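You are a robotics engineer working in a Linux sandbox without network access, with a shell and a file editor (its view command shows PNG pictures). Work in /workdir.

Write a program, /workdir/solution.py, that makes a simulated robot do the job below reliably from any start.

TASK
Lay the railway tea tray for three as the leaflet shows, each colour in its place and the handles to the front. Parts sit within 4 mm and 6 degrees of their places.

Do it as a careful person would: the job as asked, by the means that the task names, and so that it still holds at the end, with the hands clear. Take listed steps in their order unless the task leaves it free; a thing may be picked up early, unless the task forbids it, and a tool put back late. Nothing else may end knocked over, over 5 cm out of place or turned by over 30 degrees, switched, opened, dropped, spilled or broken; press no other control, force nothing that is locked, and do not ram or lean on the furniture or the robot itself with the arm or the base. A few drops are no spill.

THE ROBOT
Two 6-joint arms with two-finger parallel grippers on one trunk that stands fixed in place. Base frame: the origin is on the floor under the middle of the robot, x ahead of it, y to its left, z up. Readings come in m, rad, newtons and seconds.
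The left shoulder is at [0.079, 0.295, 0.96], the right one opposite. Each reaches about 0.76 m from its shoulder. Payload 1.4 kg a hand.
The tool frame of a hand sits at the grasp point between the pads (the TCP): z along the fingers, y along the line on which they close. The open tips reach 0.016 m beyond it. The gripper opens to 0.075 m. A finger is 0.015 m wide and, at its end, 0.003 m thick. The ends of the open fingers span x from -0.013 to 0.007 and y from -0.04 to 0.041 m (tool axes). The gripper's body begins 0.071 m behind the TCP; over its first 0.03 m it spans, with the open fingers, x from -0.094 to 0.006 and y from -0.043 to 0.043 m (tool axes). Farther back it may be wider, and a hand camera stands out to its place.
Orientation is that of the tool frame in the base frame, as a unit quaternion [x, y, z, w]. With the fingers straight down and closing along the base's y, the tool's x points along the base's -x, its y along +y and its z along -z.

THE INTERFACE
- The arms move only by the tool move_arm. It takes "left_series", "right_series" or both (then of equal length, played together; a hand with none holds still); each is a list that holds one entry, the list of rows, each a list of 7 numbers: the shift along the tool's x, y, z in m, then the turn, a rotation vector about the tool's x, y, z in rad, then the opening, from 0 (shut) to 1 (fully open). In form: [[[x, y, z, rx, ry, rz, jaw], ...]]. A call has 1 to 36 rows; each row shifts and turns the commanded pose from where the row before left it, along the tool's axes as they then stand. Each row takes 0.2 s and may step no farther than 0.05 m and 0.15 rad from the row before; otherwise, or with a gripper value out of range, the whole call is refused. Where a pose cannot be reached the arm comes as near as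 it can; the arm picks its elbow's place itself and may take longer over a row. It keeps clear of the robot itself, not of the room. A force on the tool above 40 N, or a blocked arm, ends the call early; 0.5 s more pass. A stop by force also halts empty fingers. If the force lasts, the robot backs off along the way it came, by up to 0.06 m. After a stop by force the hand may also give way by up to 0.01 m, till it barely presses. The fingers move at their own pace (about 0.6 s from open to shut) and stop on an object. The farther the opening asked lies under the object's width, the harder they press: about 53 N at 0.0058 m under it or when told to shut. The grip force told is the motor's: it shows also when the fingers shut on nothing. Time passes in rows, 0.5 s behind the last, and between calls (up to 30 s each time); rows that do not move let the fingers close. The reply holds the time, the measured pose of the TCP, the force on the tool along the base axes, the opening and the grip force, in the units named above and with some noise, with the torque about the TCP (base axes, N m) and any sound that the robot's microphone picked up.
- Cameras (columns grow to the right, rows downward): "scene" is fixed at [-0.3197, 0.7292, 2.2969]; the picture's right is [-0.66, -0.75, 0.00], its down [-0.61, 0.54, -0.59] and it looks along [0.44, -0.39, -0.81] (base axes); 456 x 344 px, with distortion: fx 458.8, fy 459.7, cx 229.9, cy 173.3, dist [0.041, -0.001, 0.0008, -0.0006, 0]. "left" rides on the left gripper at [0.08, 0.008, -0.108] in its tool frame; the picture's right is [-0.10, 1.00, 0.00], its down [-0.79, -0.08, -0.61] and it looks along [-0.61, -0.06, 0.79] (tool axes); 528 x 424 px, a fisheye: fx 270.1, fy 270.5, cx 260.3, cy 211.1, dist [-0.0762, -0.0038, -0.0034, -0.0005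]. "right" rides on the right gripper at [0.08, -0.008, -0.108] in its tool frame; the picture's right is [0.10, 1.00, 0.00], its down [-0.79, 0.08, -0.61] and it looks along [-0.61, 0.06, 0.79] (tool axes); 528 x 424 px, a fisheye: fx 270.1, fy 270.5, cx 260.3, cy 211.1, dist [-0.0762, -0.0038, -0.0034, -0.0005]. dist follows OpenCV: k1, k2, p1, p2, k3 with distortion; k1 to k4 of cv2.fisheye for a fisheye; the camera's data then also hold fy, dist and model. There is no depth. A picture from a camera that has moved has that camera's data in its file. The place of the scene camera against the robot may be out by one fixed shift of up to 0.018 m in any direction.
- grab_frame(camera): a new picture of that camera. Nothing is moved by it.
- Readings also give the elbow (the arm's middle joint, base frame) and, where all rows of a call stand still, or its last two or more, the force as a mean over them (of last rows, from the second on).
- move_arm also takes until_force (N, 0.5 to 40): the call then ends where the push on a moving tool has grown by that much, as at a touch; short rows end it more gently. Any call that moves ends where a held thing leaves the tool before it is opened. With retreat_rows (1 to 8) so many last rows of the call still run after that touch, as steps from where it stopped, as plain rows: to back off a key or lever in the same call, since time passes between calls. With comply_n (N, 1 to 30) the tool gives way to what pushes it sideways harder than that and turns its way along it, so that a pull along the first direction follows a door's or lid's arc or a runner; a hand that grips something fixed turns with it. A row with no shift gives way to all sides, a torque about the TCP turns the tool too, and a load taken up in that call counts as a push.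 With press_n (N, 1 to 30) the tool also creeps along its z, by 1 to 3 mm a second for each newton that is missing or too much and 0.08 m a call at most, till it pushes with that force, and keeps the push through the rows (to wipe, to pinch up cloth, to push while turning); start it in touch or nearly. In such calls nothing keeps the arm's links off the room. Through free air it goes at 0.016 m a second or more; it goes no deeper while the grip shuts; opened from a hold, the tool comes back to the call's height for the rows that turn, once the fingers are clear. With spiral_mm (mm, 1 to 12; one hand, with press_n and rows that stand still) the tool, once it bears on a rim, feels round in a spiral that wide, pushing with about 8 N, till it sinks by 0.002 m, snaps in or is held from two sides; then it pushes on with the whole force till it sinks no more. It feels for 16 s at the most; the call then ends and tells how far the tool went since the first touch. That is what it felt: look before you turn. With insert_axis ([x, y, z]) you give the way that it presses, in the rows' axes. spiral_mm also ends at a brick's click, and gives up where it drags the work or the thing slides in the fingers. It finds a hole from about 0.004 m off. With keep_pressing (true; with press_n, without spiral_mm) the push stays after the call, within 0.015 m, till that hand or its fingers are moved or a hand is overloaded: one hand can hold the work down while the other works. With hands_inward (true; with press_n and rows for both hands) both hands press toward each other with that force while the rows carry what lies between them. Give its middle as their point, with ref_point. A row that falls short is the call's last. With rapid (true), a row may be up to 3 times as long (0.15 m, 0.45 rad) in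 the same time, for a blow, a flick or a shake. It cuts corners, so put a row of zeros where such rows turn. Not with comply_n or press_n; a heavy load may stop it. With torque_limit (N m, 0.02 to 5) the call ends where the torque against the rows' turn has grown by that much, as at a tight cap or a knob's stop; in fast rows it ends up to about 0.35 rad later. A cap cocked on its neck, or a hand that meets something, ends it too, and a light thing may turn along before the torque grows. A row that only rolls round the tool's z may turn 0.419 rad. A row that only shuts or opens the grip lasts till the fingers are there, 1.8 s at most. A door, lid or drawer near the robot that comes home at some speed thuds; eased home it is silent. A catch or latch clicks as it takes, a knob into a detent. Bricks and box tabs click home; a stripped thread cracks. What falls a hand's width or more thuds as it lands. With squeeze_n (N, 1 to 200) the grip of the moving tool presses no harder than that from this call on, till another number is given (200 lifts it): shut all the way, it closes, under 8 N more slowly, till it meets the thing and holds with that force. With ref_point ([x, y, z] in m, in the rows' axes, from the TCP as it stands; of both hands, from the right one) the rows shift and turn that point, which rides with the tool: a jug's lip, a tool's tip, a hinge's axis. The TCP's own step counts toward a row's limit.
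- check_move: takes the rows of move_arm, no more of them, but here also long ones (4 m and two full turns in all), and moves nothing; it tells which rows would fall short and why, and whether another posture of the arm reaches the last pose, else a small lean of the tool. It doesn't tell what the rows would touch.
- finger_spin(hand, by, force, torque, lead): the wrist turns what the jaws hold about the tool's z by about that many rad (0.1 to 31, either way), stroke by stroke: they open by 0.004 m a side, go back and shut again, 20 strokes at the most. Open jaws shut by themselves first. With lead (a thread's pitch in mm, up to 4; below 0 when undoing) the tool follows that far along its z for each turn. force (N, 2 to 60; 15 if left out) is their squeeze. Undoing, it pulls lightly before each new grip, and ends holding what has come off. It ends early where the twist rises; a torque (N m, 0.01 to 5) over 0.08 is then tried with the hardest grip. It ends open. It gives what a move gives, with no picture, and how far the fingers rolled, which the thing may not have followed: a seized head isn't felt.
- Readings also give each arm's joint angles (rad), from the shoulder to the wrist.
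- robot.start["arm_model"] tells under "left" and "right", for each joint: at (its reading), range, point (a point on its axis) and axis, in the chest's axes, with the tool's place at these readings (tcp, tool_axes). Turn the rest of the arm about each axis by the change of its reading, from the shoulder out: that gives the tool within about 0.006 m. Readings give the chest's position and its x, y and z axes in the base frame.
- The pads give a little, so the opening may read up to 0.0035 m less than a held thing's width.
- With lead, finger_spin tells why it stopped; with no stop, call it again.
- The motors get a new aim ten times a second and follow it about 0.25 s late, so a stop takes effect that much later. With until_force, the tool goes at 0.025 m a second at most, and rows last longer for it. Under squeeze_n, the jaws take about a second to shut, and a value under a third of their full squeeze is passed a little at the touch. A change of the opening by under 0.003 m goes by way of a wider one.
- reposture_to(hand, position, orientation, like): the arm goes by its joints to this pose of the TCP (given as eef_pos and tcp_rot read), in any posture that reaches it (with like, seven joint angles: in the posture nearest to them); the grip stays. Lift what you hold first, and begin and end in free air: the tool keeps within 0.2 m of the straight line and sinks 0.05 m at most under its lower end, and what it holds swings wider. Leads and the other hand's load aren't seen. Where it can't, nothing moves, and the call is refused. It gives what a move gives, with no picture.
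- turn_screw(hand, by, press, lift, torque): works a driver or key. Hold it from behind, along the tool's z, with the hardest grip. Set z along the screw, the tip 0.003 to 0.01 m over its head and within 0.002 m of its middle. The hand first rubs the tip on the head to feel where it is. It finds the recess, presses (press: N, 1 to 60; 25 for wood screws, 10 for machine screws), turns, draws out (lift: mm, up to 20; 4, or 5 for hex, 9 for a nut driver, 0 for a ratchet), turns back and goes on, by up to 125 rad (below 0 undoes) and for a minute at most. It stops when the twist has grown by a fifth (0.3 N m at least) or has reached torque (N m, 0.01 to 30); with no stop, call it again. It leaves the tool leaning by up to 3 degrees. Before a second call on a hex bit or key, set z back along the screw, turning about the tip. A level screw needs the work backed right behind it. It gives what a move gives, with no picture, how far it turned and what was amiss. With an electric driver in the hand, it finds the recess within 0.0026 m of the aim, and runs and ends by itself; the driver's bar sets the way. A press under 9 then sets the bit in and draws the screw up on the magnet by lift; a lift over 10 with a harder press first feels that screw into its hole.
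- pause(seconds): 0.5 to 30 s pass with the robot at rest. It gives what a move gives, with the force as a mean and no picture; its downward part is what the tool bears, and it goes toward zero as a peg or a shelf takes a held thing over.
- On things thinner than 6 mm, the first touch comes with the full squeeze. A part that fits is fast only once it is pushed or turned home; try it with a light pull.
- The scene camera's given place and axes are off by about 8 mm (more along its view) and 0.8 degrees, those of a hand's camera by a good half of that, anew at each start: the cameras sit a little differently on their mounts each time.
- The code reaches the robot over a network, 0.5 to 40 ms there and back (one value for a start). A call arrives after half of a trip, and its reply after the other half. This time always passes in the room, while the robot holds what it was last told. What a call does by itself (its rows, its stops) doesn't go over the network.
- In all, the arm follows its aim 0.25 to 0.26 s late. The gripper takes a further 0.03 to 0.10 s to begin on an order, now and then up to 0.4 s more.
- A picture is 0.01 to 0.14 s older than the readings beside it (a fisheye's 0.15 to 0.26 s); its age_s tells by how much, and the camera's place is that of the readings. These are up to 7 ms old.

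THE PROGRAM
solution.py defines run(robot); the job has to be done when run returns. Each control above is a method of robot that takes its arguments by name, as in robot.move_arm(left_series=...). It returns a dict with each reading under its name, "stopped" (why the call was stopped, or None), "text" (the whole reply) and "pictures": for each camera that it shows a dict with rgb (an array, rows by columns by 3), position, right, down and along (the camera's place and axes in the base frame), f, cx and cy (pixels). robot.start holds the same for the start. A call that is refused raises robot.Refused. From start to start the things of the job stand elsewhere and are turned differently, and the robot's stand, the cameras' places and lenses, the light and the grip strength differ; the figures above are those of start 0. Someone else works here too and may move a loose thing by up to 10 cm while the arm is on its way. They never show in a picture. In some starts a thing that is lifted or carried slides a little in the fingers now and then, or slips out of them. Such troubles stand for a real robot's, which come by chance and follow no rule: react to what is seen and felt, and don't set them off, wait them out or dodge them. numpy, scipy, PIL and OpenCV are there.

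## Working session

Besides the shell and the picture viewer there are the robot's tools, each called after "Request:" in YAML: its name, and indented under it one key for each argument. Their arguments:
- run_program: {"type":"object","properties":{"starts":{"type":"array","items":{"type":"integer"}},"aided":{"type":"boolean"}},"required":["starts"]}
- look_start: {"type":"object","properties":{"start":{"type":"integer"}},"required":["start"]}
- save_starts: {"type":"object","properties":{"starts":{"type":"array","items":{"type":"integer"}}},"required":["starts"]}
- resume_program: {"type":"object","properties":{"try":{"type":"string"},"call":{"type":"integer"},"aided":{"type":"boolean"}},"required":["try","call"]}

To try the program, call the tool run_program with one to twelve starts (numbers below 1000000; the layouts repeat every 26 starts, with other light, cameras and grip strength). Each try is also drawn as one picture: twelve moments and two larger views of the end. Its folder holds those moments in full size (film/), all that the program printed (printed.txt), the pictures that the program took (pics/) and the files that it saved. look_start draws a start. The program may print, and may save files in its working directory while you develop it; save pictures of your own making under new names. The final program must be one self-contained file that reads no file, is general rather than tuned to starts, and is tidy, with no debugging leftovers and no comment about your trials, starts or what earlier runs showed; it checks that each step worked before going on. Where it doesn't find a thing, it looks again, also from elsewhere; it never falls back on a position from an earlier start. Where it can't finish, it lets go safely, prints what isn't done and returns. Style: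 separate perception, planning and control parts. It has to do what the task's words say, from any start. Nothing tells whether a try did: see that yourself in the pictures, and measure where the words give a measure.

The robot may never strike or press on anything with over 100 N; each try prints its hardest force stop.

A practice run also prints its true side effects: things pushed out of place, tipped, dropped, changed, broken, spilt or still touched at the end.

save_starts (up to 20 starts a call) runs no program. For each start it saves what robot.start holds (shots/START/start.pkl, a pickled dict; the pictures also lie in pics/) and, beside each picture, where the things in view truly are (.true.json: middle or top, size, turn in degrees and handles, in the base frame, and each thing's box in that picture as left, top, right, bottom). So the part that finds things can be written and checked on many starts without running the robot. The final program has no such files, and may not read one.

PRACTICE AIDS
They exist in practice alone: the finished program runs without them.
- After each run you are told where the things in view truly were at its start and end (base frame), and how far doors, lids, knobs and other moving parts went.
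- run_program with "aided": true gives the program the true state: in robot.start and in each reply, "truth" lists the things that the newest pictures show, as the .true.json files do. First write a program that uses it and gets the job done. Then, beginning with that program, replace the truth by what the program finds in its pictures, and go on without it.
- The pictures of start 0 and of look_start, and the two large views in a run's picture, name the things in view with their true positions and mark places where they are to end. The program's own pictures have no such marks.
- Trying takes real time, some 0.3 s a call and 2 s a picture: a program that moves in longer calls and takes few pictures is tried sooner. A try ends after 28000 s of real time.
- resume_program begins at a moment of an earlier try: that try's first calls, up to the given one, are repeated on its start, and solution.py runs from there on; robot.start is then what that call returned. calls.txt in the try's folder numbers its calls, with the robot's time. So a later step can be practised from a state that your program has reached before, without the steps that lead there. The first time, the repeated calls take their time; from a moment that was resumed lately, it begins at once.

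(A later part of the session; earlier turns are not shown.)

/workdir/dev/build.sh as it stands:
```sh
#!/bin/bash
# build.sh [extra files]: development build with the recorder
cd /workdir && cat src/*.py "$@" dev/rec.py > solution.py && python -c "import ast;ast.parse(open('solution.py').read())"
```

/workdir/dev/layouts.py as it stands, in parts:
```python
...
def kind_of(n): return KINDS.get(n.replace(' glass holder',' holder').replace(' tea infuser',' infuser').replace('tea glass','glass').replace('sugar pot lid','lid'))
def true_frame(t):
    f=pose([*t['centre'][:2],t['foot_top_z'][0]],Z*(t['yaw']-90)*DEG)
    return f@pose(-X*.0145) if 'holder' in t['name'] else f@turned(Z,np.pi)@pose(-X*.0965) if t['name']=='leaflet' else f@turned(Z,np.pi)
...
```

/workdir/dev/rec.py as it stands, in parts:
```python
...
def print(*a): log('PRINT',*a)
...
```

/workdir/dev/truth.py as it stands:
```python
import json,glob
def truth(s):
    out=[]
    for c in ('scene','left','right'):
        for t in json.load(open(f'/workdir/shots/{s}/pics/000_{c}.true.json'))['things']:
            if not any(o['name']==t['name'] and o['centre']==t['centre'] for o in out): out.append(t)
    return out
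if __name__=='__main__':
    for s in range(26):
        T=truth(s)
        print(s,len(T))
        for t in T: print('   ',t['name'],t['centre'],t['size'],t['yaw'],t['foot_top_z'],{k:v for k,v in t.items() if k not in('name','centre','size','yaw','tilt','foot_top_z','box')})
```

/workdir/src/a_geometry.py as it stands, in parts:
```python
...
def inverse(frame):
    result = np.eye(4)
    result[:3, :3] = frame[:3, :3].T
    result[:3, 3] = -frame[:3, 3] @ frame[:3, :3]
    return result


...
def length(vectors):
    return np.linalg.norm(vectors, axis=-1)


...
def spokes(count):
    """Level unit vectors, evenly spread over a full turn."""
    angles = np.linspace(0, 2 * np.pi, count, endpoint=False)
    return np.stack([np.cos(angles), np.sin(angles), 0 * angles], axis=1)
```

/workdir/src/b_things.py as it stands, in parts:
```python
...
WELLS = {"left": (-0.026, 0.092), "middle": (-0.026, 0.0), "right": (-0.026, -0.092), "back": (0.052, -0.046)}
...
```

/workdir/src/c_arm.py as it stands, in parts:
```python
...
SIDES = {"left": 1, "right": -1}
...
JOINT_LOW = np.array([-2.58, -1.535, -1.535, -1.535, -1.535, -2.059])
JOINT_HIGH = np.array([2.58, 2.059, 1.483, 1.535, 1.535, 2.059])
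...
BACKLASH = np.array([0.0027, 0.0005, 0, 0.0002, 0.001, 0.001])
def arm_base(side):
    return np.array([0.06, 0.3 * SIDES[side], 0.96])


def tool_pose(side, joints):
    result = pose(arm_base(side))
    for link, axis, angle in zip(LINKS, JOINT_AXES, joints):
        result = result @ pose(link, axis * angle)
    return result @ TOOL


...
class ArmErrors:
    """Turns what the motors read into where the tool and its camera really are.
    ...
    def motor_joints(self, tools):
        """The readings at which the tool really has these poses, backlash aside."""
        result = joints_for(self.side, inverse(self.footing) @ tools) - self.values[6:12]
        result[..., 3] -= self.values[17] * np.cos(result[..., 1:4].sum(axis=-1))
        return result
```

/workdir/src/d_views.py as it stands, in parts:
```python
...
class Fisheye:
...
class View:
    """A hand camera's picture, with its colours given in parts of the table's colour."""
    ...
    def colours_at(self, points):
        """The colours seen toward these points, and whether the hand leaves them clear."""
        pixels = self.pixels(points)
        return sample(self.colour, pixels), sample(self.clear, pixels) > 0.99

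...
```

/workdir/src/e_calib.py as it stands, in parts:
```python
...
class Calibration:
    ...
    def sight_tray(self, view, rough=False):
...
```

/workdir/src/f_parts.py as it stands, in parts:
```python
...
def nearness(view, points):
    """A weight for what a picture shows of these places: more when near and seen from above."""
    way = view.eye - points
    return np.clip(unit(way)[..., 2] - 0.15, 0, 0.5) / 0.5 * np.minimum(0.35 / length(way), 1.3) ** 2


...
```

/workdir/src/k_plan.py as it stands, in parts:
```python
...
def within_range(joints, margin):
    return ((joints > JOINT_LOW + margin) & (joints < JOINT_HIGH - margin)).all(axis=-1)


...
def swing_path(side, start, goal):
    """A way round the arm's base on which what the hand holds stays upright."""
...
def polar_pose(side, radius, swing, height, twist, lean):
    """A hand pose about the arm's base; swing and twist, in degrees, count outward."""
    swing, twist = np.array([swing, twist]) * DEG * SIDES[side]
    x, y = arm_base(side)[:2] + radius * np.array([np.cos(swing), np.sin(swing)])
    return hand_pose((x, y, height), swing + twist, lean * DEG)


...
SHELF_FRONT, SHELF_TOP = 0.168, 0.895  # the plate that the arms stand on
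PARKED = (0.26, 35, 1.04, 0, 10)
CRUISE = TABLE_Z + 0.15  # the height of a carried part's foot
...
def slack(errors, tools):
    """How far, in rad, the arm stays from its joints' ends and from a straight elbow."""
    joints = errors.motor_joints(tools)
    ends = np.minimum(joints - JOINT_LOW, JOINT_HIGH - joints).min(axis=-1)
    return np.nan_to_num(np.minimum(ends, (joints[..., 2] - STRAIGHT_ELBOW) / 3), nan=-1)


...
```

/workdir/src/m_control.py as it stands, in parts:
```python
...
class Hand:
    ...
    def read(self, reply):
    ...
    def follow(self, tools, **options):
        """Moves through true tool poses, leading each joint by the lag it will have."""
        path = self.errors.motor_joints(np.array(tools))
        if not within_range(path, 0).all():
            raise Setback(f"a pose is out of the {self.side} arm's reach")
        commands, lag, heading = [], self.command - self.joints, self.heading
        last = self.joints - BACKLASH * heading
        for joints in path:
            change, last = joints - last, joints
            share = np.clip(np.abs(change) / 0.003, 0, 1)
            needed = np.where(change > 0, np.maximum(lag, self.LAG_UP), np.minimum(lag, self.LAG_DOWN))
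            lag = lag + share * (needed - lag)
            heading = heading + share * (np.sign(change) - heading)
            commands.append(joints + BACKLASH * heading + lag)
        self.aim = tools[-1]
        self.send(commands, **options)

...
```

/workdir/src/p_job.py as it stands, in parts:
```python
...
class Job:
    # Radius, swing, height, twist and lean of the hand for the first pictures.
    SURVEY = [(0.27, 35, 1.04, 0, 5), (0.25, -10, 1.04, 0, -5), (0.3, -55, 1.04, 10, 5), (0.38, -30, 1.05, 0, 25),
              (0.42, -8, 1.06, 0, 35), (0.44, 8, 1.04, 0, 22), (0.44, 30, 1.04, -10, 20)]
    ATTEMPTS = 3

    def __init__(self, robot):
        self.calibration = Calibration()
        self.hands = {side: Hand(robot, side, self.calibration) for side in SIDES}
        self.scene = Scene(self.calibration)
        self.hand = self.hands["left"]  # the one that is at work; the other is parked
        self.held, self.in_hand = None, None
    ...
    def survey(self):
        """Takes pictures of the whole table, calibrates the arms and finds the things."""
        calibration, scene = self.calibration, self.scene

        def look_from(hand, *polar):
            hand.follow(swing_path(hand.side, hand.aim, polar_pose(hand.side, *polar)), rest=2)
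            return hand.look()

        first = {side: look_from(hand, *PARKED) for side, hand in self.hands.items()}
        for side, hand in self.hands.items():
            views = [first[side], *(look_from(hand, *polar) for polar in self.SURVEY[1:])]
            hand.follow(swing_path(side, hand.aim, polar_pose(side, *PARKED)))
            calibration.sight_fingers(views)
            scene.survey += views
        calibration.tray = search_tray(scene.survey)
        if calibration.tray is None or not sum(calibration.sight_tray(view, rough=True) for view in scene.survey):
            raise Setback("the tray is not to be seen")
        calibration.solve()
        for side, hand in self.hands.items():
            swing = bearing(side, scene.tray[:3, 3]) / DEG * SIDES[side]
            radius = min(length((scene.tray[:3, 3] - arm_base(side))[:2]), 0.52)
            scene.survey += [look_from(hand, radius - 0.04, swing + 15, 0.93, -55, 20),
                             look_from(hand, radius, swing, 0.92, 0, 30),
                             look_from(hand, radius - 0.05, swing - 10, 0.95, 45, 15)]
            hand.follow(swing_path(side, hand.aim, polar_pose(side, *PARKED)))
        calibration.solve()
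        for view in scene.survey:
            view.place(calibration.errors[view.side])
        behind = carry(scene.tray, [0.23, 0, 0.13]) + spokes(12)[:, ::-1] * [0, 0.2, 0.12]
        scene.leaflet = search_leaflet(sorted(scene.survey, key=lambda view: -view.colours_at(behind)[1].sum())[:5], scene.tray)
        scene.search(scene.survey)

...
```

```bash
cd /workdir && wc -l src/*.py | tail -12 && cat > dev/t8.py <<'EOF'
exec(open('/workdir/dev/layouts.py').read().split("if __name__")[0])
p=json.load(open('runs/008_start7/pics/000_left.json'));p['rgb']=np.zeros((424,528,3));lens=Fisheye(p)
PARKED=(0.27, 35, 1.03, 0, 12)
SV=[PARKED,(0.25, 10, 1.0, 0, 0), (0.27, -25, 1.0, 0, 0), (0.33, -58, 1.02, 25, 8), (0.38, -30, 1.05, 0, 25), (0.42, -8, 1.06, 0, 35), (0.45, 6, 1.02, 0, 25), (0.43, 28, 1.02, -10, 22)]
V=[]
for s in SIDES:
    E=ArmErrors(s);T=[polar_pose(s,*a) for a in SV]
    print([round(slack(E,np.array(swing_path(s,a,b))).min(),2).item() for a,b in zip(T[-1:]+T,T)],slack(E,np.array(T)))
    V+=[View(np.ones((424,528,3))*100,lens,E,E.motor_joints(t),np.zeros(6),.075) for t in T]
for x in np.arange(.9,.15,-.06):
    print('%.2f'%x,' '.join('%3.1f'%sum(v.colours_at(np.array([x,y,.77])+spokes(8)*.04)[1].all()*nearness(v,np.array([x,y,.77])) for v in V) for y in np.arange(.75,-.05,-.05)))
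E=ArmErrors('left')
for r in(.3,.35,.4,.45,.5):
    T=[polar_pose('left',*a) for a in(PARKED,(r-.04,-10,.93,-55,20),(r,-25,.92,0,30),(r-.05,-35,.95,45,18))]
    print(r,[round(slack(E,np.array(swing_path('left',a,b))).min(),2).item() for a,b in zip(T[-1:]+T,T)])
import pickle
for s in range(26):
    d=pickle.load(open(f'shots/{s}/start.pkl','rb'));print(s,np.array(d['left_eef_pos']),np.array(d['right_eef_pos']),end='; ')
EOF
python dev/t8.py
```

```text
   90 src/a_geometry.py
  162 src/b_things.py
   97 src/c_arm.py
  182 src/d_views.py
  125 src/e_calib.py
  138 src/f_parts.py
  109 src/g_scene.py
  240 src/k_plan.py
  112 src/m_control.py
  283 src/p_job.py
 1538 total
[0.2, 0.12, 0.11, 0.11, 0.13, 0.36, 0.27, 0.27] [0.2  0.12 0.11 0.12 0.35 0.36 0.27 0.28]
[0.2, 0.12, 0.11, 0.11, 0.13, 0.36, 0.27, 0.27] [0.2  0.12 0.11 0.12 0.35 0.36 0.27 0.28]
0.90 0.5 0.6 0.6 0.5 0.7 0.6 0.9 0.9 1.0 1.4 1.1 1.2 1.1 1.1 1.0 1.0
0.84 0.4 0.8 0.9 0.8 0.6 0.6 1.1 1.1 1.5 1.7 1.8 1.4 1.8 1.5 1.4 1.2
0.78 0.5 0.6 1.1 1.0 1.2 1.4 1.4 1.8 2.3 2.4 2.3 2.2 2.1 2.1 1.8 1.5
0.72 0.5 0.7 1.3 1.5 1.5 1.8 2.6 2.7 2.8 2.9 2.9 2.9 2.7 2.5 2.9 3.0
0.66 0.9 1.1 1.4 2.0 1.9 2.0 2.7 3.4 3.8 3.6 3.2 3.5 3.6 3.6 3.6 3.8
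0.60 1.1 1.3 1.5 1.9 2.6 2.5 3.1 4.2 4.9 4.3 3.8 4.1 4.1 4.5 4.4 4.2
0.54 1.3 1.5 1.7 2.2 2.5 2.2 2.4 3.5 4.7 5.1 4.0 4.9 4.4 5.4 4.1 3.9
0.48 1.0 1.2 1.8 1.5 2.9 2.2 2.3 3.0 3.4 2.8 3.3 2.8 5.4 4.6 4.0 3.4
0.42 1.1 1.3 1.5 2.3 0.8 1.4 1.6 2.5 2.5 3.1 2.4 3.8 3.9 4.3 3.6 2.4
0.36 1.6 1.4 1.2 1.4 1.6 1.8 2.6 2.8 3.0 3.7 3.8 3.9 4.2 3.9 3.2 4.1
0.30 1.0 1.2 1.4 1.6 1.9 2.1 3.1 3.1 3.3 3.4 3.4 3.6 4.3 4.4 4.9 4.2
0.24 1.1 1.3 1.5 1.7 2.0 2.2 2.5 1.7 1.9 2.1 3.3 3.4 3.5 4.6 3.9 3.9
0.18 0.7 0.8 1.5 1.7 2.0 1.3 0.5 0.7 0.6 0.7 0.8 1.0 2.2 2.3 3.4 3.4
0.3 [0.2, 0.22, 0.61, 0.52]
0.35 [0.2, 0.22, 0.56, 0.53]
0.4 [0.2, 0.22, 0.49, 0.48]
0.45 [0.2, 0.22, 0.4, 0.39]
0.5 [0.2, 0.22, 0.29, 0.28]
0 [0.33 0.22 0.96] [ 0.28 -0.45  0.96]; 1 [0.33 0.22 0.99] [ 0.29 -0.43  0.96]; 2 [0.32 0.31 0.96] [ 0.3  -0.4   0.99]; 3 [0.35 0.32 0.96] [ 0.31 -0.37  0.96]; 4 [0.34 0.2  0.96] [ 0.32 -0.09  0.96]; 5 [0.29 0.27 0.99] [ 0.3  -0.41  1.  ]; 6 [0.32 0.27 0.99] [ 0.3  -0.39  0.96]; 7 [0.32 0.23 1.01] [ 0.3  -0.4   0.96]; 8 [0.3  0.33 0.98] [ 0.3  -0.39  0.96]; 9 [0.21 0.51 0.98] [ 0.3  -0.4   0.96]; 10 [0.28 0.28 1.01] [ 0.3  -0.4   0.96]; 11 [0.34 0.19 0.96] [ 0.28 -0.43  1.02]; 12 [0.29 0.17 1.  ] [ 0.29 -0.42  0.96]; 13 [0.28 0.18 1.  ] [ 0.27 -0.05  0.96]; 14 [0.32 0.23 1.  ] [ 0.29 -0.43  0.96]; 15 [0.33 0.22 1.  ] [ 0.29 -0.42  0.96]; 16 [0.27 0.45 0.96] [ 0.25 -0.48  0.96]; 17 [0.36 0.23 0.96] [ 0.28 -0.45  0.96]; 18 [0.23 0.5  1.  ] [ 0.29 -0.42  0.99]; 19 [0.3  0.14 0.99] [ 0.26 -0.47  0.96]; 20 [0.34 0.21 0.96] [ 0.28 -0.44  0.96]; 21 [0.35 0.18 0.96] [ 0.28 -0.44  0.98]; 22 [0.3  0.41 0.98] [ 0.22 -0.51  1.  ]; 23 [0.3  0.25 1.02] [ 0.26 -0.07  0.98]; 24 [0.23 0.5  0.99] [ 0.29 -0.42  0.96]; 25 [0.28 0.44 1.01] [ 0.3  -0.55  0.96]; 
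```

```bash
cd /workdir && cat > dev/sub.py <<'EOF'
def sub(name,*pairs):
    import glob
    p=glob.glob(f'/workdir/src/{name}*.py')[0];s=open(p).read()
    for a,b in zip(pairs[::2],pairs[1::2]):
        assert s.count(a)==1,(name,s.count(a),a[:60])
        s=s.replace(a,b)
    open(p,'w').write(s)
EOF
python - <<'EOF'
exec(open('/workdir/dev/sub.py').read())
sub('k_',"PARKED = (0.26, 35, 1.04, 0, 10)","PARKED = (0.27, 35, 1.03, 0, 12)")
sub('p_','''    SURVEY = [(0.27, 35, 1.04, 0, 5), (0.25, -10, 1.04, 0, -5), (0.3, -55, 1.04, 10, 5), (0.38, -30, 1.05, 0, 25),
              (0.42, -8, 1.06, 0, 35), (0.44, 8, 1.04, 0, 22), (0.44, 30, 1.04, -10, 20)]''','''    SURVEY = [(0.25, 10, 1.0, 0, 0), (0.27, -25, 1.0, 0, 0), (0.33, -58, 1.02, 25, 8), (0.38, -30, 1.05, 0, 25),
              (0.42, -8, 1.06, 0, 35), (0.45, 6, 1.02, 0, 25), (0.43, 28, 1.02, -10, 22)]''',"self.SURVEY[1:]","self.SURVEY","0.95, 45, 15)","0.95, 45, 18)",
'''            scene.survey += [look_from(hand, radius - 0.04, swing + 15, 0.93, -55, 20),
                             look_from(hand, radius, swing, 0.92, 0, 30),
                             look_from(hand, radius - 0.05, swing - 10, 0.95, 45, 18)]
''','''            for polar in ((radius - 0.04, swing + 15, 0.93, -55, 20), (radius, swing, 0.92, 0, 30),
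                          (radius - 0.05, swing - 10, 0.95, 45, 18)):
                scene.survey.append(look_from(hand, *polar))
                calibration.sight_tray(scene.survey[-1])
''')
sub('m_',"within_range(path, 0).all()","within_range(path, -0.1).all()","commands.append(joints + BACKLASH * heading + lag)","commands.append(np.clip(joints + BACKLASH * heading + lag, JOINT_LOW, JOINT_HIGH))")
EOF
dev/build.sh
```

```text
(no output)
```

Request:
run_program:
  starts: [6]
  aided: true

```text
start 6: the program ran to its end; ended at 1524 s after 997 calls; force stops 0; side effects: none; picture: runs/010_start6/film.png
truly, at the start (base frame, m): silver glass holder middle [0.282, 0.105, 0.768], turned -159.0 degrees; tea glass middle [0.632, 0.463, 0.786], turned 166.0 degrees; green tea infuser middle [0.395, 0.365, 0.773], turned 78.0 degrees; brass glass holder middle [0.288, -0.018, 0.768], turned -118.0 degrees; tea glass middle [0.489, 0.352, 0.786], turned -17.0 degrees; black tea infuser middle [0.597, -0.231, 0.773], turned -142.0 degrees; copper glass holder middle [0.348, -0.3, 0.768], turned -154.0 degrees; tea glass middle [0.499, -0.353, 0.786], turned -121.0 degrees; red tea infuser middle [0.596, 0.204, 0.773], turned -153.0 degrees; sugar pot middle [0.495, -0.228, 0.766], turned -88.0 degrees; sugar pot lid middle [0.337, 0.26, 0.756], turned -137.0 degrees; well tray middle [0.47, 0.0, 0.753], turned -90.0 degrees
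truly, at the end (base frame, m): silver glass holder middle [0.43, 0.092, 0.778], turned -91.0 degrees; tea glass middle [0.445, 0.002, 0.849], turned -178.0 degrees; green tea infuser middle [0.445, 0.092, 0.828], turned 12.0 degrees; brass glass holder middle [0.431, 0.004, 0.778], turned -103.0 degrees; tea glass middle [0.444, 0.091, 0.805], turned -56.0 degrees; black tea infuser middle [0.597, -0.231, 0.773], turned -142.0 degrees; copper glass holder middle [0.428, -0.092, 0.778], turned -89.0 degrees; tea glass middle [0.445, 0.002, 0.805], turned -88.0 degrees; red tea infuser middle [0.596, 0.204, 0.773], turned -153.0 degrees; sugar pot middle [0.521, -0.047, 0.776], turned -57.0 degrees; sugar pot lid middle [0.521, -0.048, 0.81], turned -136.0 degrees
```

```bash
cd /workdir && wc -l runs/010_start6/log.txt; head -84 runs/010_start6/log.txt | cut -c1-150 | sed 's/  */ /g'; grep -E "PRINT|=====|REPLY|missing|END" runs/010_start6/log.txt | tail -n +5 | cut -c1-170| head -40
```

```text
324 runs/010_start6/log.txt
[ 75 #48 v21] ===== sugar pot (back well) right lean 30 cost 3.0 True [ 496.8 -222.1] [522. -39.2]
[ 91 #54 v23] aim [ 0.5 -1.1 -0.5] share 0.91 [ 89.3 122.2]
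[ 94 #57 v24] aim [-0.6 0.9 -0.4] share 0.76 [53.7 62.2]
[ 94 #57 v24] PRINT sugar pot (back well): the sugar pot is no longer where it was
[ 98 #59 v24] missing sugar pot
[ 100 #61 v25] ===== sugar pot (back well) right lean 30 cost 3.0 True [ 496.9 -222.5] [522. -39.2]
[ 105 #66 v27] aim [ 0.2 -0.1 -1. ] share 0.87 [ 85.7 121. ]
[ 108 #69 v28] aim [-0.3 0.3 -0.1] share 0.79 [52.7 59.4]
[ 114 #74 v28] opening 55.4 [-1. -0.7 -0.2]
[ 114 #75 v29] held [18.2 -0. 32.9] change [ 0.7 -0. 0.4] axis [-0.9 0.1] share 0.76
[ 116 #77 v30] held [17.6 0.5 33.6] change [ 0.8 0.5 -0.3] axis [0.4 0. ] share 0.80
[ 119 #79 v31] held [17.5 0. 33.8] change [ 0.3 -0.3 -0.1] axis [0.4 0.8] share 0.83
[ 121 #81 v32] held [18. 0.1 33.1] change [-0.6 -0.3 0.4] axis [1.2 0.5] share 0.86
[ 121 #81 v32] tray [ 0.4 -1. 0.2]
[ 122 #82 v32] hover [-4.6 -1.1 -3.1]
[ 124 #84 v32] settled [ 0.3 -0.2 -1.3]
[ 127 #85 v32] down [-1.3 -0.8 0.1] [ 0.8 1.1 -0.8]
[ 129 #86 v32] home [-1.1 -0.8 -0.5] [-2.8 -2.7 0.9]
[ 129 #87 v33] held [18.2 0.1 33. ] change [-0.2 -0.1 -0. ] axis [ 0.3 -0.2] share 0.83
[ 129 #87 v33] seen [-1.4 -0.9 -0.6]
[ 132 #90 v34] confirm [-1. -2. -1.1] [ -0.2 -0.1 -150.2] share 0.87
[ 134 #91 v34] ===== lid (back well) left lean 30 cost 1.6 True [333.1 265.7] [522. -39.2]
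[ 146 #97 v36] aim [ 1. 0.7 -0.6] share 0.81 [ 97.1 150.9]
[ 149 #100 v37] aim [ 0.6 -0.3 -0.6] share 0.79 [97. 97.]
[ 154 #102 v37] opening 16.7 [-0.1 0.3 1.1]
[ 154 #103 v38] held [14.6 0.1 26.1] change [ 0.4 -0.2 -0.9] axis [-0.4 0.7] share 0.72
[ 157 #105 v39] held [14.9 0.1 25.6] change [-0.4 0.3 0.3] axis [-0.2 0.6] share 0.74
[ 161 #107 v40] held [15.2 0.2 25.2] change [-0.3 0.4 0.2] axis [-0. 0.1] share 0.73
[ 163 #109 v41] held [14.8 0.2 25.7] change [ 0.5 -0.3 -0.3] axis [ 0.2 -0. ] share 0.71
[ 163 #109 v41] tray [-0.5 0.8 0.6]
[ 164 #110 v41] hover [-0.4 1. -5.3]
[ 171 #117 v41] settled [-0.3 -0.1 -0.9]
[ 174 #118 v41] down [-0.2 0.2 2. ] [-0.2 -0.8 1.3]
[ 175 #119 v41] home [ 0.5 -0.7 -0.6] [-4.9 4.4 -0.1]
[ 175 #120 v42] held [15. -0.1 25.5] change [-0.4 -0. 0.1] axis [0.2 0.2] share 0.73
[ 175 #120 v42] seen [ 0.1 -0.6 -0.4]
[ 178 #123 v43] confirm [-0.8 -2.1 -0. ] [ -0.1 0.7 -179.8] share 0.81
[ 180 #124 v43] ===== silver holder (left well) left lean 20 cost 1.5 True [285.6 95.5] [442.6 98. ]
[ 188 #129 v45] aim [ 0.4 -0.6 -0.2] share 0.56 [ 85. 167.9]
[ 191 #132 v46] aim [ 0.8 -1.8 -1.5] share 0.53 [ 83.8 128.9]
[ 195 #135 v46] opening 57.2 [ 0.7 -0.4 1.4]
[ 195 #136 v47] held [16. -0.8 42.2] change [-1. 0.2 -1.2] axis [-0. 1.8] share 0.54
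[ 197 #138 v48] held [15.8 -0.7 42.5] change [ 0.2 -0.2 -0.2] axis [0.4 1.4] share 0.52
[ 201 #140 v49] held [17. -0. 39.4] change [-2.1 0.7 2.6] axis [ 0.4 -0.6] share 0.56
[ 203 #142 v50] held [16.9 0.2 40.4] change [ 0.4 0.3 -1. ] axis [ 1.1 -0.7] share 0.54
[ 203 #142 v50] tray [ 0.7 -0.4 -0.1]
[ 205 #143 v50] hover [-2.5 0.1 -2.1]
[ 208 #147 v50] settled [-0.5 -0.2 0.3]
[ 211 #148 v50] down [ 0.1 0.2 -1. ] [ 0.4 -0.6 1.7]
[ 212 #149 v50] home [-0.2 0.9 -2. ] [-3.2 0.8 1.7]
[ 212 #150 v51] held [17.2 0.2 40.1] change [-0.3 0. 0.2] axis [ 0. -0.2] share 0.50
[ 212 #150 v51] seen [-0.5 0.9 -1.8]
[ 216 #153 v52] confirm [-3.9 0.6 0.3] [-0. -0.2 0. ] share 0.70
[ 216 #153 v52] PRINT silver holder (left well): the silver holder does not sit right
[ 219 #155 v52] ===== silver holder (left well) left lean 20 cost 2.1 True [438.7 98.6] [442.6 98. ]
[ 225 #160 v54] aim [ 0.4 -0.4 -0.4] share 0.69 [ 49.9 168.3]
[ 228 #163 v55] aim [ 0.1 0.2 -1.1] share 0.59 [ 76.6 124.8]
[ 232 #166 v55] opening 56.9 [-0.2 -0.2 0.6]
[ 232 #167 v56] held [12.8 -0.3 43.3] change [ 2.7 -0.7 -1. ] axis [-0.5 0.4] share 0.53
[ 234 #169 v57] held [11.6 0. 43.4] change [1.2 0.1 0.3] axis [-1.4 0.1] share 0.56
[ 236 #171 v58] held [11.4 0.2 44.3] change [ 0.5 0.2 -0.7] axis [ 0.3 -0.6] share 0.59
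[ 238 #173 v59] held [11. 0.6 44.7] change [ 0.5 0.3 -0.3] axis [ 0.8 -0.4] share 0.50
[ 238 #173 v59] tray [ 0.9 -0.1 -0.1]
[ 240 #174 v59] hover [-1.2 0.4 -1.8]
[ 243 #178 v59] settled [-0.4 0.3 -1. ]
[ 245 #179 v59] down [0. 0.8 1. ] [ 0.5 -0.7 0.5]
[ 247 #180 v59] home [ 0.1 1.3 -1.9] [-1.2 1.1 -0.7]
[ 247 #181 v60] held [11.5 0.5 44.2] change [-0.6 -0. 0.3] axis [ 0. -0.2] share 0.58
[ 247 #181 v60] seen [-0.5 1.3 -1.6]
[ 250 #184 v61] confirm [-2.5 1.3 -0.2] [ 0.2 0.4 -0.7] share 0.65
[ 252 #185 v61] ===== brass holder (middle well) left lean 20 cost 1.8 True [300.3 -20.2] [443.5 6. ]
[ 258 #190 v63] aim [ 1.1 -0.5 -0.9] share 0.66 [ 98. 168.1]
[ 261 #193 v64] aim [ 0.4 -0.6 -1. ] share 0.55 [ 99.2 128.1]
[ 267 #198 v64] opening 57.1 [-0.8 1.2 -1.6]
[ 267 #199 v65] held [12.7 0.3 40.2] change [ 1.3 -1.3 1.9] axis [-0.5 0.7] share 0.54
[ 270 #201 v66] held [12.8 0.1 39. ] change [-0.4 0.3 1.1] axis [-0.6 0.7] share 0.54
[ 272 #203 v67] held [12.8 0.6 40.1] change [ 0.5 0.2 -1. ] axis [ 0.3 -0.5] share 0.58
[ 274 #205 v68] held [12.8 0.3 39.5] change [-0.3 -0.2 0.6] axis [-0.5 0.5] share 0.56
[ 274 #205 v68] tray [ 0.5 -0.3 0.3]
[ 276 #206 v68] hover [-2.2 2.1 -3.9]
[ 283 #214 v68] settled [-1.3 1.4 -0.7]
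[ 286 #215 v68] down [ 0.2 0.5 -0.5] [ 0.2 -0.2 0. ]
[ 287 #216 v68] home [ 0.3 0.3 -1.9] [-2.8 2.3 0.6]
[ 287 #217 v69] held [13.5 0.6 39.5] change [-0.4 0.6 -0.2] axis [ 0.8 -0.4] share 0.57
[ 134 #91 v34] ===== lid (back well) left lean 30 cost 1.6 True [333.1 265.7] [522.  -39.2]
[ 180 #124 v43] ===== silver holder (left well) left lean 20 cost 1.5 True [285.6  95.5] [442.6  98. ]
[ 216 #153 v52] PRINT silver holder (left well): the silver holder does not sit right
[ 219 #155 v52] ===== silver holder (left well) left lean 20 cost 2.1 True [438.7  98.6] [442.6  98. ]
[ 252 #185 v61] ===== brass holder (middle well) left lean 20 cost 1.8 True [300.3 -20.2] [443.5   6. ]
[ 292 #221 v70] ===== copper holder (right well) right lean 20 cost 1.7 True [ 357.2 -309.1] [444.5 -86. ]
[ 332 #251 v79] PRINT copper holder (right well): the copper holder does not sit right
[ 335 #253 v79] ===== copper holder (right well) right lean 20 cost 2.0 True [441.2 -86.7] [444.5 -86. ]
[ 367 #282 v88] PRINT copper holder (right well): the copper holder does not sit right
[ 370 #284 v88] ===== copper holder (right well) right lean 20 cost 2.2 True [444.7 -86.4] [444.5 -86. ]
[ 403 #313 v97] ===== glass (left well) left lean 20 cost 0.4 True [485.5 359.3] [442.6  98. ]
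[ 445 #347 v106] ===== glass (middle well) right lean 30 cost 1.2 True [ 502.7 -348.1] [443.5   6. ]
[ 561 #433 v125] PRINT glass (middle well): the glass does not sit right
[ 564 #435 v125] ===== glass (middle well) left lean 30 cost 1.0 True [436.7   0.4] [443.5   6. ]
[ 576 #438 v126] PRINT glass (middle well): the glass is no longer where it was
[ 578 #440 v126] missing glass
[ 659 #488 v149] ===== glass (middle well) left lean 46 cost 8.4 True [627.8 471.7] [443.5   6. ]
[ 698 #518 v156] REPLY stopped in row 13 (left hand): the force on the tool changed by as much as was asked; the commanded pose now lies on the row's line, as far along a
[ 698 #518 v156] PRINT glass (middle well): the left arm stopped: stopped in row 13 (left hand): the force on the tool changed by as much as was asked; the commanded pose
[ 701 #520 v156] missing glass
[ 786 #568 v179] missing glass
[ 871 #616 v202] PRINT glass (right well): the glass cannot be reached
[ 874 #618 v202] missing glass
[ 959 #666 v225] PRINT glass (right well): the glass is not to be found
[ 962 #668 v225] missing glass
[1051 #716 v248] missing glass
[1136 #764 v271] PRINT glass (right well): the glass is not to be found
[1140 #766 v271] missing glass
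[1164 #777 v276] missing glass
[1189 #789 v281] ===== green infuser (left well) left lean 30 cost 1.3 True [390.6 371.1] [442.6  98. ]
[1238 #825 v292] PRINT green infuser (left well): the green infuser does not sit right
[1241 #827 v292] missing glass
[1264 #838 v297] missing glass
[1290 #850 v302] ===== green infuser (left well) left lean 38 cost 1.6 True [441.5  97.2] [442.6  98. ]
[1391 #922 v321] PRINT green infuser (left well): the green infuser does not sit right
[1394 #924 v321] missing glass
[1416 #935 v326] missing glass
[1430 #945 v331] missing green infuser
[1517 #994 v354] PRINT green infuser (left well): the green infuser is not to be found
[1524 #997 v354] END cpu 46
```

```bash
cd /workdir && cat > dev/cmp.py <<'EOF'
# cmp.py run [first last]: per view, truth of parts on the tray (relative to their wells), when it changes
exec(open('/workdir/dev/layouts.py').read().split("if __name__")[0])
R=pickle.load(open(sys.argv[1]+'/rec.pkl','rb'));a,b=map(int,sys.argv[2:4]) if len(sys.argv)>2 else (0,9999)
tray=true_frame(next(t for r in R for t in r['truth'] if t['name']=='well tray'));last={}
for i,r in enumerate(R[:b]):
    for t in r['truth']:
        if kind_of(t['name']):
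            f=inverse(tray)@true_frame(t);w=min(WELLS,key=lambda w:length(f[:2,3]-WELLS[w]));d=f[:3,3]-[*WELLS[w],0]
            if length(d[:2])<.03 and d[2]<.062:
                v=np.r_[d*1e3,(t['yaw']+90)*('holder' in t['name']),t['tilt']];k=(t['name'],w)
                if k not in last or np.abs(last[k]-v).max()>1.1:
                    last[k]=v
                    if i>=a: print(i,t['name'][:9],w[0],v.round(1).tolist(),end=' | ')
EOF
python dev/cmp.py runs/010_start6 0 300; echo; grep -E "confirm" runs/010_start6/log.txt | sed 's/  */ /g'; grep -n "v11[0-9]\]" runs/010_start6/log.txt | sed 's/  */ /g' | head -22
```

```text
32 sugar pot b [-7.0, -1.0, 31.0, 0.0, 2.0] | 33 sugar pot b [0.0, -1.0, 10.0, 0.0, 1.0] | 42 sugar pot b [-1.0, -2.0, 54.0, -0.0, 1.0] | 50 silver gl l [-3.5, 2.0, 33.0, 0.0, 2.0] | 51 silver gl l [-0.5, 0.0, 10.0, 0.0, 1.0] | 59 silver gl l [-4.5, 1.7, 34.0, -1.0, 2.0] | 60 silver gl l [-0.5, 0.5, 10.0, -2.0, 1.0] | 68 brass gla m [-4.5, 2.7, 30.0, -1.0, 0.0] | 69 brass gla m [-0.5, -0.0, 10.0, -4.0, 2.0] | 70 brass gla m [-1.5, 1.0, 10.0, -4.0, 0.0] | 77 copper gl r [-4.5, 0.5, 35.0, 2.0, 2.0] | 78 copper gl r [-0.5, -0.2, 11.0, 3.0, 6.0] | 79 copper gl r [1.5, 1.0, 9.0, 4.0, 10.0] | 86 copper gl r [-4.5, -1.0, 33.0, 0.0, 2.0] | 87 copper gl r [0.5, -0.3, 12.0, -1.0, 5.0] | 88 copper gl r [1.5, 0.7, 9.0, -1.0, 8.0] | 95 copper gl r [1.5, -0.7, 29.0, 1.0, 8.0] | 96 copper gl r [2.5, 1.3, 9.0, 1.0, 8.0] | 97 copper gl r [-1.5, 0.3, 10.0, 1.0, 0.0] | 105 tea glass l [0.0, -1.0, 19.0, 0.0, 0.0] | 114 tea glass m [1.0, 2.0, 19.0, 0.0, 1.0] | 116 brass gla m [0.5, 1.0, 9.0, -4.0, 3.0] | 116 tea glass m [2.0, 3.0, 18.0, 0.0, 3.0] | 117 brass gla m [-1.6, 0.7, 10.0, -5.0, 0.0] | 118 brass gla m [-0.6, 1.5, 9.0, -6.0, 3.0] | 119 brass gla m [-1.6,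 0.5, 10.0, -6.0, 0.0] | 120 brass gla m [0.4, 1.5, 9.0, -6.0, 3.0] | 121 brass gla m [-1.6, -0.0, 10.0, -8.0, 0.0] | 122 brass gla m [-0.6, 2.0, 9.0, -8.0, 3.0] | 123 brass gla m [-1.6, 1.0, 10.0, -8.0, 0.0] | 124 brass gla m [0.4, 2.2, 9.0, -7.0, 4.0] | 125 brass gla m [-1.6, -0.0, 10.0, -8.0, 0.0] | 125 tea glass m [0.0, 0.0, 19.0, 0.0, 0.0] | 157 brass gla m [1.1, 0.7, 10.0, -13.0, 0.0] | 157 tea glass m [1.0, 2.0, 19.0, 0.0, 0.0] | 289 green tea l [-1.0, -2.0, 55.0, 0.0, 1.0] | 290 tea glass l [-2.0, 0.0, 19.0, 0.0, 0.0] | 291 green tea l [0.0, -5.0, 54.0, 0.0, 2.0] | 291 tea glass l [0.0, -3.0, 19.0, 0.0, 2.0] | 292 green tea l [-1.0, 2.0, 55.0, 0.0, 0.0] | 292 tea glass l [-1.0, 2.0, 19.0, 0.0, 0.0] | 
[ 132 #90 v34] confirm [-1. -2. -1.1] [ -0.2 -0.1 -150.2] share 0.87
[ 178 #123 v43] confirm [-0.8 -2.1 -0. ] [ -0.1 0.7 -179.8] share 0.81
[ 216 #153 v52] confirm [-3.9 0.6 0.3] [-0. -0.2 0. ] share 0.70
[ 250 #184 v61] confirm [-2.5 1.3 -0.2] [ 0.2 0.4 -0.7] share 0.65
[ 290 #220 v70] confirm [ 0.7 1.5 -2.6] [-0.2 1.3 0.3] share 0.56
[ 332 #251 v79] confirm [-3.3 -0.8 2. ] [ 1.5 -8.2 2. ] share 0.53
[ 367 #282 v88] confirm [ 0.2 -0.5 0.2] [ 1.7 -7. -0.3] share 0.51
[ 401 #312 v97] confirm [-3. -0.4 -0.4] [-0.7 0.2 0.2] share 0.63
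[ 444 #346 v106] confirm [-2. 1. 3.8] [ -0.7 0.2 130.3] share 0.87
[ 561 #433 v125] confirm [-6.9 -5.7 57.2] [ 0.7 0.2 -139.8] share 0.48
[1238 #825 v292] confirm [-1.1 -0.8 1.8] [-4.8 0.6 90.1] share 0.48
[1391 #922 v321] confirm [-11. 5.5 62. ] [-0.8 -3.5 90.5] share 0.37
157:[ 465 #362 v110] held [45.4 0.1 68.4] change [-5. 1. -1.] axis [0.6 0. ] share 0.73
158:[ 468 #364 v111] held [45.6 0.5 67.7] change [-0.4 0.5 0.5] axis [ 2.8 -0.8] share 0.75
159:[ 472 #366 v112] held [46. 0.7 67.8] change [-0.3 -0. -0.2] axis [-0.1 -0.3] share 0.74
160:[ 473 #368 v113] held [46. 0.6 67.5] change [-0.2 -0.1 0.2] axis [0.5 0.7] share 0.77
161:[ 473 #368 v113] tray [-0. 0.8 0.4]
162:[ 475 #369 v113] hover [-3.2 -2.7 -4.1]
163:[ 482 #377 v113] settled [-0.8 -0.9 -0.1]
164:[ 486 #378 v113] down [ 0.8 -0.8 5.2] [-1.1 -0.9 3.1]
165:[ 487 #379 v113] home [1.1 0.6 4.8] [-3.6 -3.6 3.9]
166:[ 487 #380 v114] held [48.7 0.3 66.1] change [-2.4 -1.8 -0.2] axis [0.3 0.4] share 0.60
167:[ 487 #380 v114] seen [-1.3 -1.2 4.6]
168:[ 491 #382 v115] held [48.7 0.3 65.9] change [-0.1 -0. 0.2] axis [1.2 1.1] share 0.79
169:[ 491 #382 v115] tray [-0.6 1.6 0.7]
170:[ 492 #383 v115] hover [-3.6 -2.7 -2.4]
171:[ 493 #384 v115] settled [-1. -0.7 -1.4]
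172:[ 497 #385 v115] down [-0.1 -1.3 4.8] [ 0.2 -0.1 3.9]
173:[ 498 #386 v115] home [4.5 2.5 5. ] [-0.2 -0.6 4.8]
174:[ 498 #387 v116] held [53.1 -0.5 61.4] change [-5. -3.9 1.3] axis [1.3 1.3] share 0.70
175:[ 498 #387 v116] seen [-0.6 -1.3 6.3]
176:[ 502 #389 v117] held [52.7 -0.3 63.1] change [ 1.1 0.8 -1.2] axis [1.1 0.4] share 0.79
177:[ 502 #389 v117] tray [-0.3 1.7 0.5]
178:[ 503 #390 v117] hover [-4.4 -2.8 -4.4]
```

```bash
cd /workdir && grep -E "v(7[6-9]|8[678])\]" runs/010_start6/log.txt | sed 's/  */ /g' | cut -d']' -f2- | cut -c1-90; cat > dev/lag.py <<'EOF'
exec(open('/workdir/dev/lib.py').read())
for run in sys.argv[1:]:
  M=pickle.load(open(run+'/mov.pkl','rb'));D={}
  for m in M:
    if len(m['cs'])<2 or m['opt'].get('until_force') or np.abs(m['force']).max()>4: continue
    c=np.vstack([m['c0'],m['cs']]);lag=c[-1]-m['q1'];d=c[-1]-c[-2];d3=c[-1]-c[max(-len(c),-4)]
    if abs(m['q1']-m['q0']).max()<.03: continue
    r=length((tool_pose(m['side'],m['q1'])[:3,3]-arm_base(m['side']))[:2])
    for j in range(6):
        if abs(d3[j])>.03 and d[j]*d3[j]>0: D.setdefault((m['side'],j,int(np.sign(d[j]))),[]).append((lag[j]*1e3,.04<m['opening']<.065,r-.42,abs(d[j])))
  for k in sorted(D):
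    a=np.array(D[k],float);A=np.c_[np.ones(len(a)),a[:,1:]];x=np.linalg.lstsq(A,a[:,0],rcond=None)[0]
    print(k,len(a),'mean %.1f sd %.1f'%(a[:,0].mean(),a[:,0].std()),'const,load,r,speed',x.round(1),'res %.1f'%(A@x-a[:,0]).std())
EOF
python dev/lag.py runs/010_start6
```

```text
 held [15. -1.4 43.2] change [ 0.4 -1. 0.2] axis [0.3 1. ] share 0.46
 held [15.2 -0.8 43.3] change [-0.4 0.6 -0.1] axis [ 0.8 -0. ] share 0.49
 tray [ 0.3 -0.1 0.4]
 hover [-1.2 -2.1 -0.6]
 settled [-0.4 -0.2 -0. ]
 down [0.3 1. 4.5] [-0.9 0. 2.4]
 home [3.1 1.4 1.6] [-3. -1.1 0.4]
 held [20. -0.4 38.3] change [-5.9 -1.7 3. ] axis [3.4 0.8] share 0.48
 seen [-2.9 -0.3 4.6]
 confirm [-3.3 -0.8 2. ] [ 1.5 -8.2 2. ] share 0.53
 PRINT copper holder (right well): the copper holder does not sit right
 ===== copper holder (right well) right lean 20 cost 2.0 True [441.2 -86.7] [444.5 -86. ]
 held [18.8 -0.7 46.7] change [ 0.1 -0. -0.3] axis [1.5 0.4] share 0.54
 tray [-0.2 0.8 0.3]
 hover [-2.3 -1.7 -2.1]
 settled [-0.4 -0.6 -0.3]
 down [ 3.9 -0.5 4.2] [ 0.4 -0.2 1.3]
 home [4.9 0.6 1.4] [-1.7 -0.9 0.2]
 held [22.8 -0.5 44.7] change [-4.5 -0.5 -0.3] axis [4.4 0.4] share 0.55
 seen [0.5 0.1 1.1]
 confirm [ 0.2 -0.5 0.2] [ 1.7 -7. -0.3] share 0.51
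 PRINT copper holder (right well): the copper holder does not sit right
 ===== copper holder (right well) right lean 20 cost 2.2 True [444.7 -86.4] [444.5 -86. ]
('left', 0, -1) 34 mean -11.1 sd 4.7 const,load,r,speed [-17.6   2.3   8.5 185.4] res 4.2
('left', 0, 1) 46 mean -3.8 sd 7.6 const,load,r,speed [ -2.    0.    8.1 -29.7] res 7.6
('left', 1, -1) 71 mean -15.3 sd 6.3 const,load,r,speed [-15.2  -1.9  -2.7  -7.1] res 6.3
('left', 1, 1) 44 mean 12.6 sd 9.8 const,load,r,speed [  9.9  -4.   29.5 162.8] res 8.9
('left', 2, -1) 48 mean -26.1 sd 15.0 const,load,r,speed [ -21.1   -1.4   -2.6 -108.1] res 14.6
('left', 2, 1) 65 mean -6.2 sd 14.6 const,load,r,speed [-13.8   2.6 -12.8 232.2] res 14.1
('left', 3, -1) 45 mean 3.5 sd 14.5 const,load,r,speed [  7.3  -4.1  43.7 -74.3] res 13.9
('left', 3, 1) 74 mean 22.5 sd 13.6 const,load,r,speed [  27.4    1.9  -14.6 -174. ] res 12.7
('left', 4, -1) 11 mean 1.8 sd 8.6 const,load,r,speed [  1.   -0.3 110.5 104. ] res 5.7
('left', 4, 1) 14 mean 19.7 sd 5.3 const,load,r,speed [ 19.3   3.9 -47.9 -65.3] res 4.6
('left', 5, -1) 13 mean -7.5 sd 3.6 const,load,r,speed [ -6.4   0.    0.4 -20.8] res 3.5
('left', 5, 1) 26 mean 5.4 sd 5.1 const,load,r,speed [ 4.1  5.2 22.1 36.4] res 4.2
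('right', 0, -1) 48 mean -6.1 sd 4.6 const,load,r,speed [  -0.7   -0.     4.5 -171.8] res 3.7
('right', 0, 1) 42 mean 6.3 sd 4.3 const,load,r,speed [  7.4  -1.8   4.9 -32.2] res 4.3
('right', 1, -1) 56 mean -19.1 sd 6.9 const,load,r,speed [ -15.9   -2.5  -12.7 -176.3] res 6.7
('right', 1, 1) 55 mean 2.9 sd 10.2 const,load,r,speed [  5.2   8.1 -22.4 -88. ] res 8.9
('right', 2, -1) 55 mean -7.1 sd 17.7 const,load,r,speed [-15.9  -7.9  41.  145.5] res 14.4
('right', 2, 1) 56 mean 4.4 sd 11.4 const,load,r,speed [  0.7  -7.8  30.9 206.2] res 10.6
('right', 3, -1) 52 mean -6.1 sd 9.3 const,load,r,speed [ -2.9  -8.7  -4.6 -20.3] res 8.4
('right', 3, 1) 79 mean 12.7 sd 10.2 const,load,r,speed [ 13.5  -2.9 -44.4 -84.7] res 8.0
('right', 4, -1) 12 mean -13.2 sd 4.0 const,load,r,speed [-16.6  -0.   -9.9 251.8] res 2.5
('right', 4, 1) 5 mean 3.7 sd 4.7 const,load,r,speed [  18.9   -1.9  -93.8 -815.8] res 0.3
('right', 5, -1) 9 mean -9.4 sd 3.4 const,load,r,speed [ -7.2   4.2  19.2 -67. ] res 2.6
('right', 5, 1) 18 mean 6.7 sd 5.3 const,load,r,speed [ 6.4  0.  14.4 22.2] res 5.1
```

```bash
cd /workdir && grep REPLY runs/010_start6/log.txt | cut -c1-420; sed -i 's/if len(m\[.cs.\])<2 or/if m["n"]>int(os.environ.get("N",9999)) or len(m["cs"])<2 or/; 1a import os' dev/lag.py; N=515 python dev/lag.py runs/010_start6 | grep -E ", [0123], "; sed -n 82,86p runs/010_start6/calls.txt | cut -c1-300; python - <<'EOF'
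exec(open('/workdir/dev/lib.py').read())
M=pickle.load(open('/workdir/runs/010_start6/mov.pkl','rb'))
np.set_printoptions(precision=0)
for m in M:
    if 50<m['n']<92 and m['side']=='right' and len(m['cs']):
        c=np.vstack([m['c0'],m['cs']]);print(m['n'],len(m['cs']),'dc',(c[-1]-c[max(-len(c),-4)])[:4]*1e3,'dq',(m['q1']-m['q0'])[:4]*1e3,'lag',(c[-1]-m['q1'])[:4]*1e3)
EOF
```

```text
[ 698 #518 v156] REPLY stopped in row 13 (left hand): the force on the tool changed by as much as was asked; the commanded pose now lies on the row's line, as far along as the tool got ["stopped in row 13 (left hand): the force on the tool changed by as much as was asked; the commanded pose now lies on the row's line, as far along as the tool got"]
('left', 0, -1) 9 mean -5.3 sd 2.1 const,load,r,speed [-5.8 -2.2 14.  34. ] res 1.9
('left', 0, 1) 16 mean 4.4 sd 4.4 const,load,r,speed [ -1.4   0.  -47.6  43.4] res 2.6
('left', 1, -1) 24 mean -16.1 sd 5.5 const,load,r,speed [-19.1  -2.7 -21.4  89.7] res 4.7
('left', 1, 1) 21 mean 7.9 sd 4.8 const,load,r,speed [  9.7  -4.1   6.7 -17. ] res 4.4
('left', 2, -1) 24 mean -14.5 sd 8.7 const,load,r,speed [  -6.9    0.2    9.8 -167.4] res 7.2
('left', 2, 1) 25 mean 7.0 sd 6.8 const,load,r,speed [  1.3  -5.6   4.1 222.9] res 5.7
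('left', 3, -1) 23 mean -8.7 sd 5.7 const,load,r,speed [ -5.6  -4.4   9.6 -37.6] res 5.2
('left', 3, 1) 29 mean 6.9 sd 4.0 const,load,r,speed [ 7.3 -2.3  8.8 10.8] res 3.8
('right', 0, -1) 13 mean -5.3 sd 3.2 const,load,r,speed [ -5.1  -0.  -16.3 -50.9] res 2.7
('right', 0, 1) 11 mean 4.5 sd 3.0 const,load,r,speed [  6.5   0.3  -5.4 -69.1] res 2.8
('right', 1, -1) 26 mean -14.7 sd 5.1 const,load,r,speed [-13.   -6.8 -38.8 -92.6] res 2.9
('right', 1, 1) 26 mean 10.5 sd 5.9 const,load,r,speed [  16.9   -4.7   37.6 -170.8] res 4.4
('right', 2, -1) 30 mean -13.0 sd 12.0 const,load,r,speed [-18.7  -5.2 -29.2 166.4] res 9.9
('right', 2, 1) 30 mean 2.3 sd 12.1 const,load,r,speed [ -7.8  -2.8 -11.8 393.2] res 10.7
('right', 3, -1) 32 mean -8.9 sd 8.9 const,load,r,speed [-7.5 -8.5 49.7 20.8] res 7.8
('right', 3, 1) 36 mean 8.8 sd 8.8 const,load,r,speed [ 13.   -3.  -15.5 -85.3] res 7.9
82 122.5 s move_arm
83 123.5 s move_arm
84 124.4 s move_arm
85 127.1 s move_arm
86 128.6 s move_arm
52 4 dc [  20.  -50.  108. -189.] dq [  21.  -65.  119. -229.] lag [  1. -16.  10.  -9.]
53 5 dc [   3.   87.   94. -181.] dq [  -3.  130.  180. -300.] lag [ -2.  12.  13. -18.]
55 1 dc [ -9.  14.   9. -27.] dq [ -6.  18.  12. -36.] lag [ -5.   9.  10. -10.]
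56 6 dc [  1.  48.  18. -66.] dq [  -1.   93.   30. -118.] lag [ -2.   7.  19. -17.]
59 8 dc [  -2.  -82. -140.  221.] dq [  -0. -242. -218.  454.] lag [ -2. -13. -10.   5.]
60 4 dc [ -14.   53. -122.  204.] dq [ -19.   69. -154.  254.] lag [-6. 11. -8.  5.]
62 2 dc [  3.   3.  29. -28.] dq [ -0.   1.  18. -21.] lag [-2. 14.  2. -2.]
64 4 dc [  21.  -50.  109. -190.] dq [  22.  -69.  129. -233.] lag [  7. -15.  11.  -8.]
65 5 dc [   1.   87.   94. -180.] dq [  12.  129.  187. -306.] lag [-1. 14.  7. -9.]
67 1 dc [-17.  16.   3. -20.] dq [ -9.  20.   1. -16.] lag [ -9.  10.  10. -14.]
68 6 dc [  2.  48.  18. -66.] dq [  -7.   86.   51. -148.] lag [-3. 14.  3. -5.]
70 1 dc [ 15.   3. -15.  19.] dq [ 7.  6. -2.  6.] lag [  5.  11. -10.   7.]
71 1 dc [  2. -35.  -3.   2.] dq [  5.  -2. -10.  11.] lag [  1. -22.  -3.  -1.]
72 1 dc [-15.  -2.  16. -15.] dq [ -6.  -7.   6. -17.] lag [ -8. -18.   8.   1.]
73 1 dc [-3. 34.  1. 13.] dq [-3.  2.  6.  5.] lag [-8. 14.  4.  8.]
76 8 dc [  -2.  -85. -179.  264.] dq [  -3. -240. -280.  544.] lag [ -0. -24. -14.  -5.]
78 8 dc [ 107.  152. -259.  112.] dq [ 317.  386. -623.  231.] lag [  3.  10. -22.   2.]
80 6 dc [   0.   63.  119. -182.] dq [   0.   74.  329. -396.] lag [  1.  13. -12. -12.]
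82 4 dc [  -5.  -25.  118. -150.] dq [  -4.  -34.  147. -197.] lag [ -3. -21.   2. -22.]
83 1 dc [ -4.  -1. -13.  -9.] dq [-3.  0. -0. -6.] lag [ -4. -23. -12. -25.]
84 1 dc [-0. -2. -5. -3.] dq [ -0.  -1.   0. -11.] lag [ -4. -24. -17. -16.]
85 7 dc [  0.   7.   7. -11.] dq [  1.  18.   6. -12.] lag [ -3.   9.   4. -12.]
86 4 dc [  2.  46. -97. 104.] dq [   3.   54. -125.  135.] lag [ -1.  15. -12.   4.]
89 4 dc [ -5. -49. -54. 105.] dq [ -3. -68. -68. 131.] lag [ -1. -21.  -4.   6.]
91 5 dc [  -2.  -35. -169.  204.] dq [  -4.  -59. -207.  269.] lag [ -2. -20.  -5.   3.]
```

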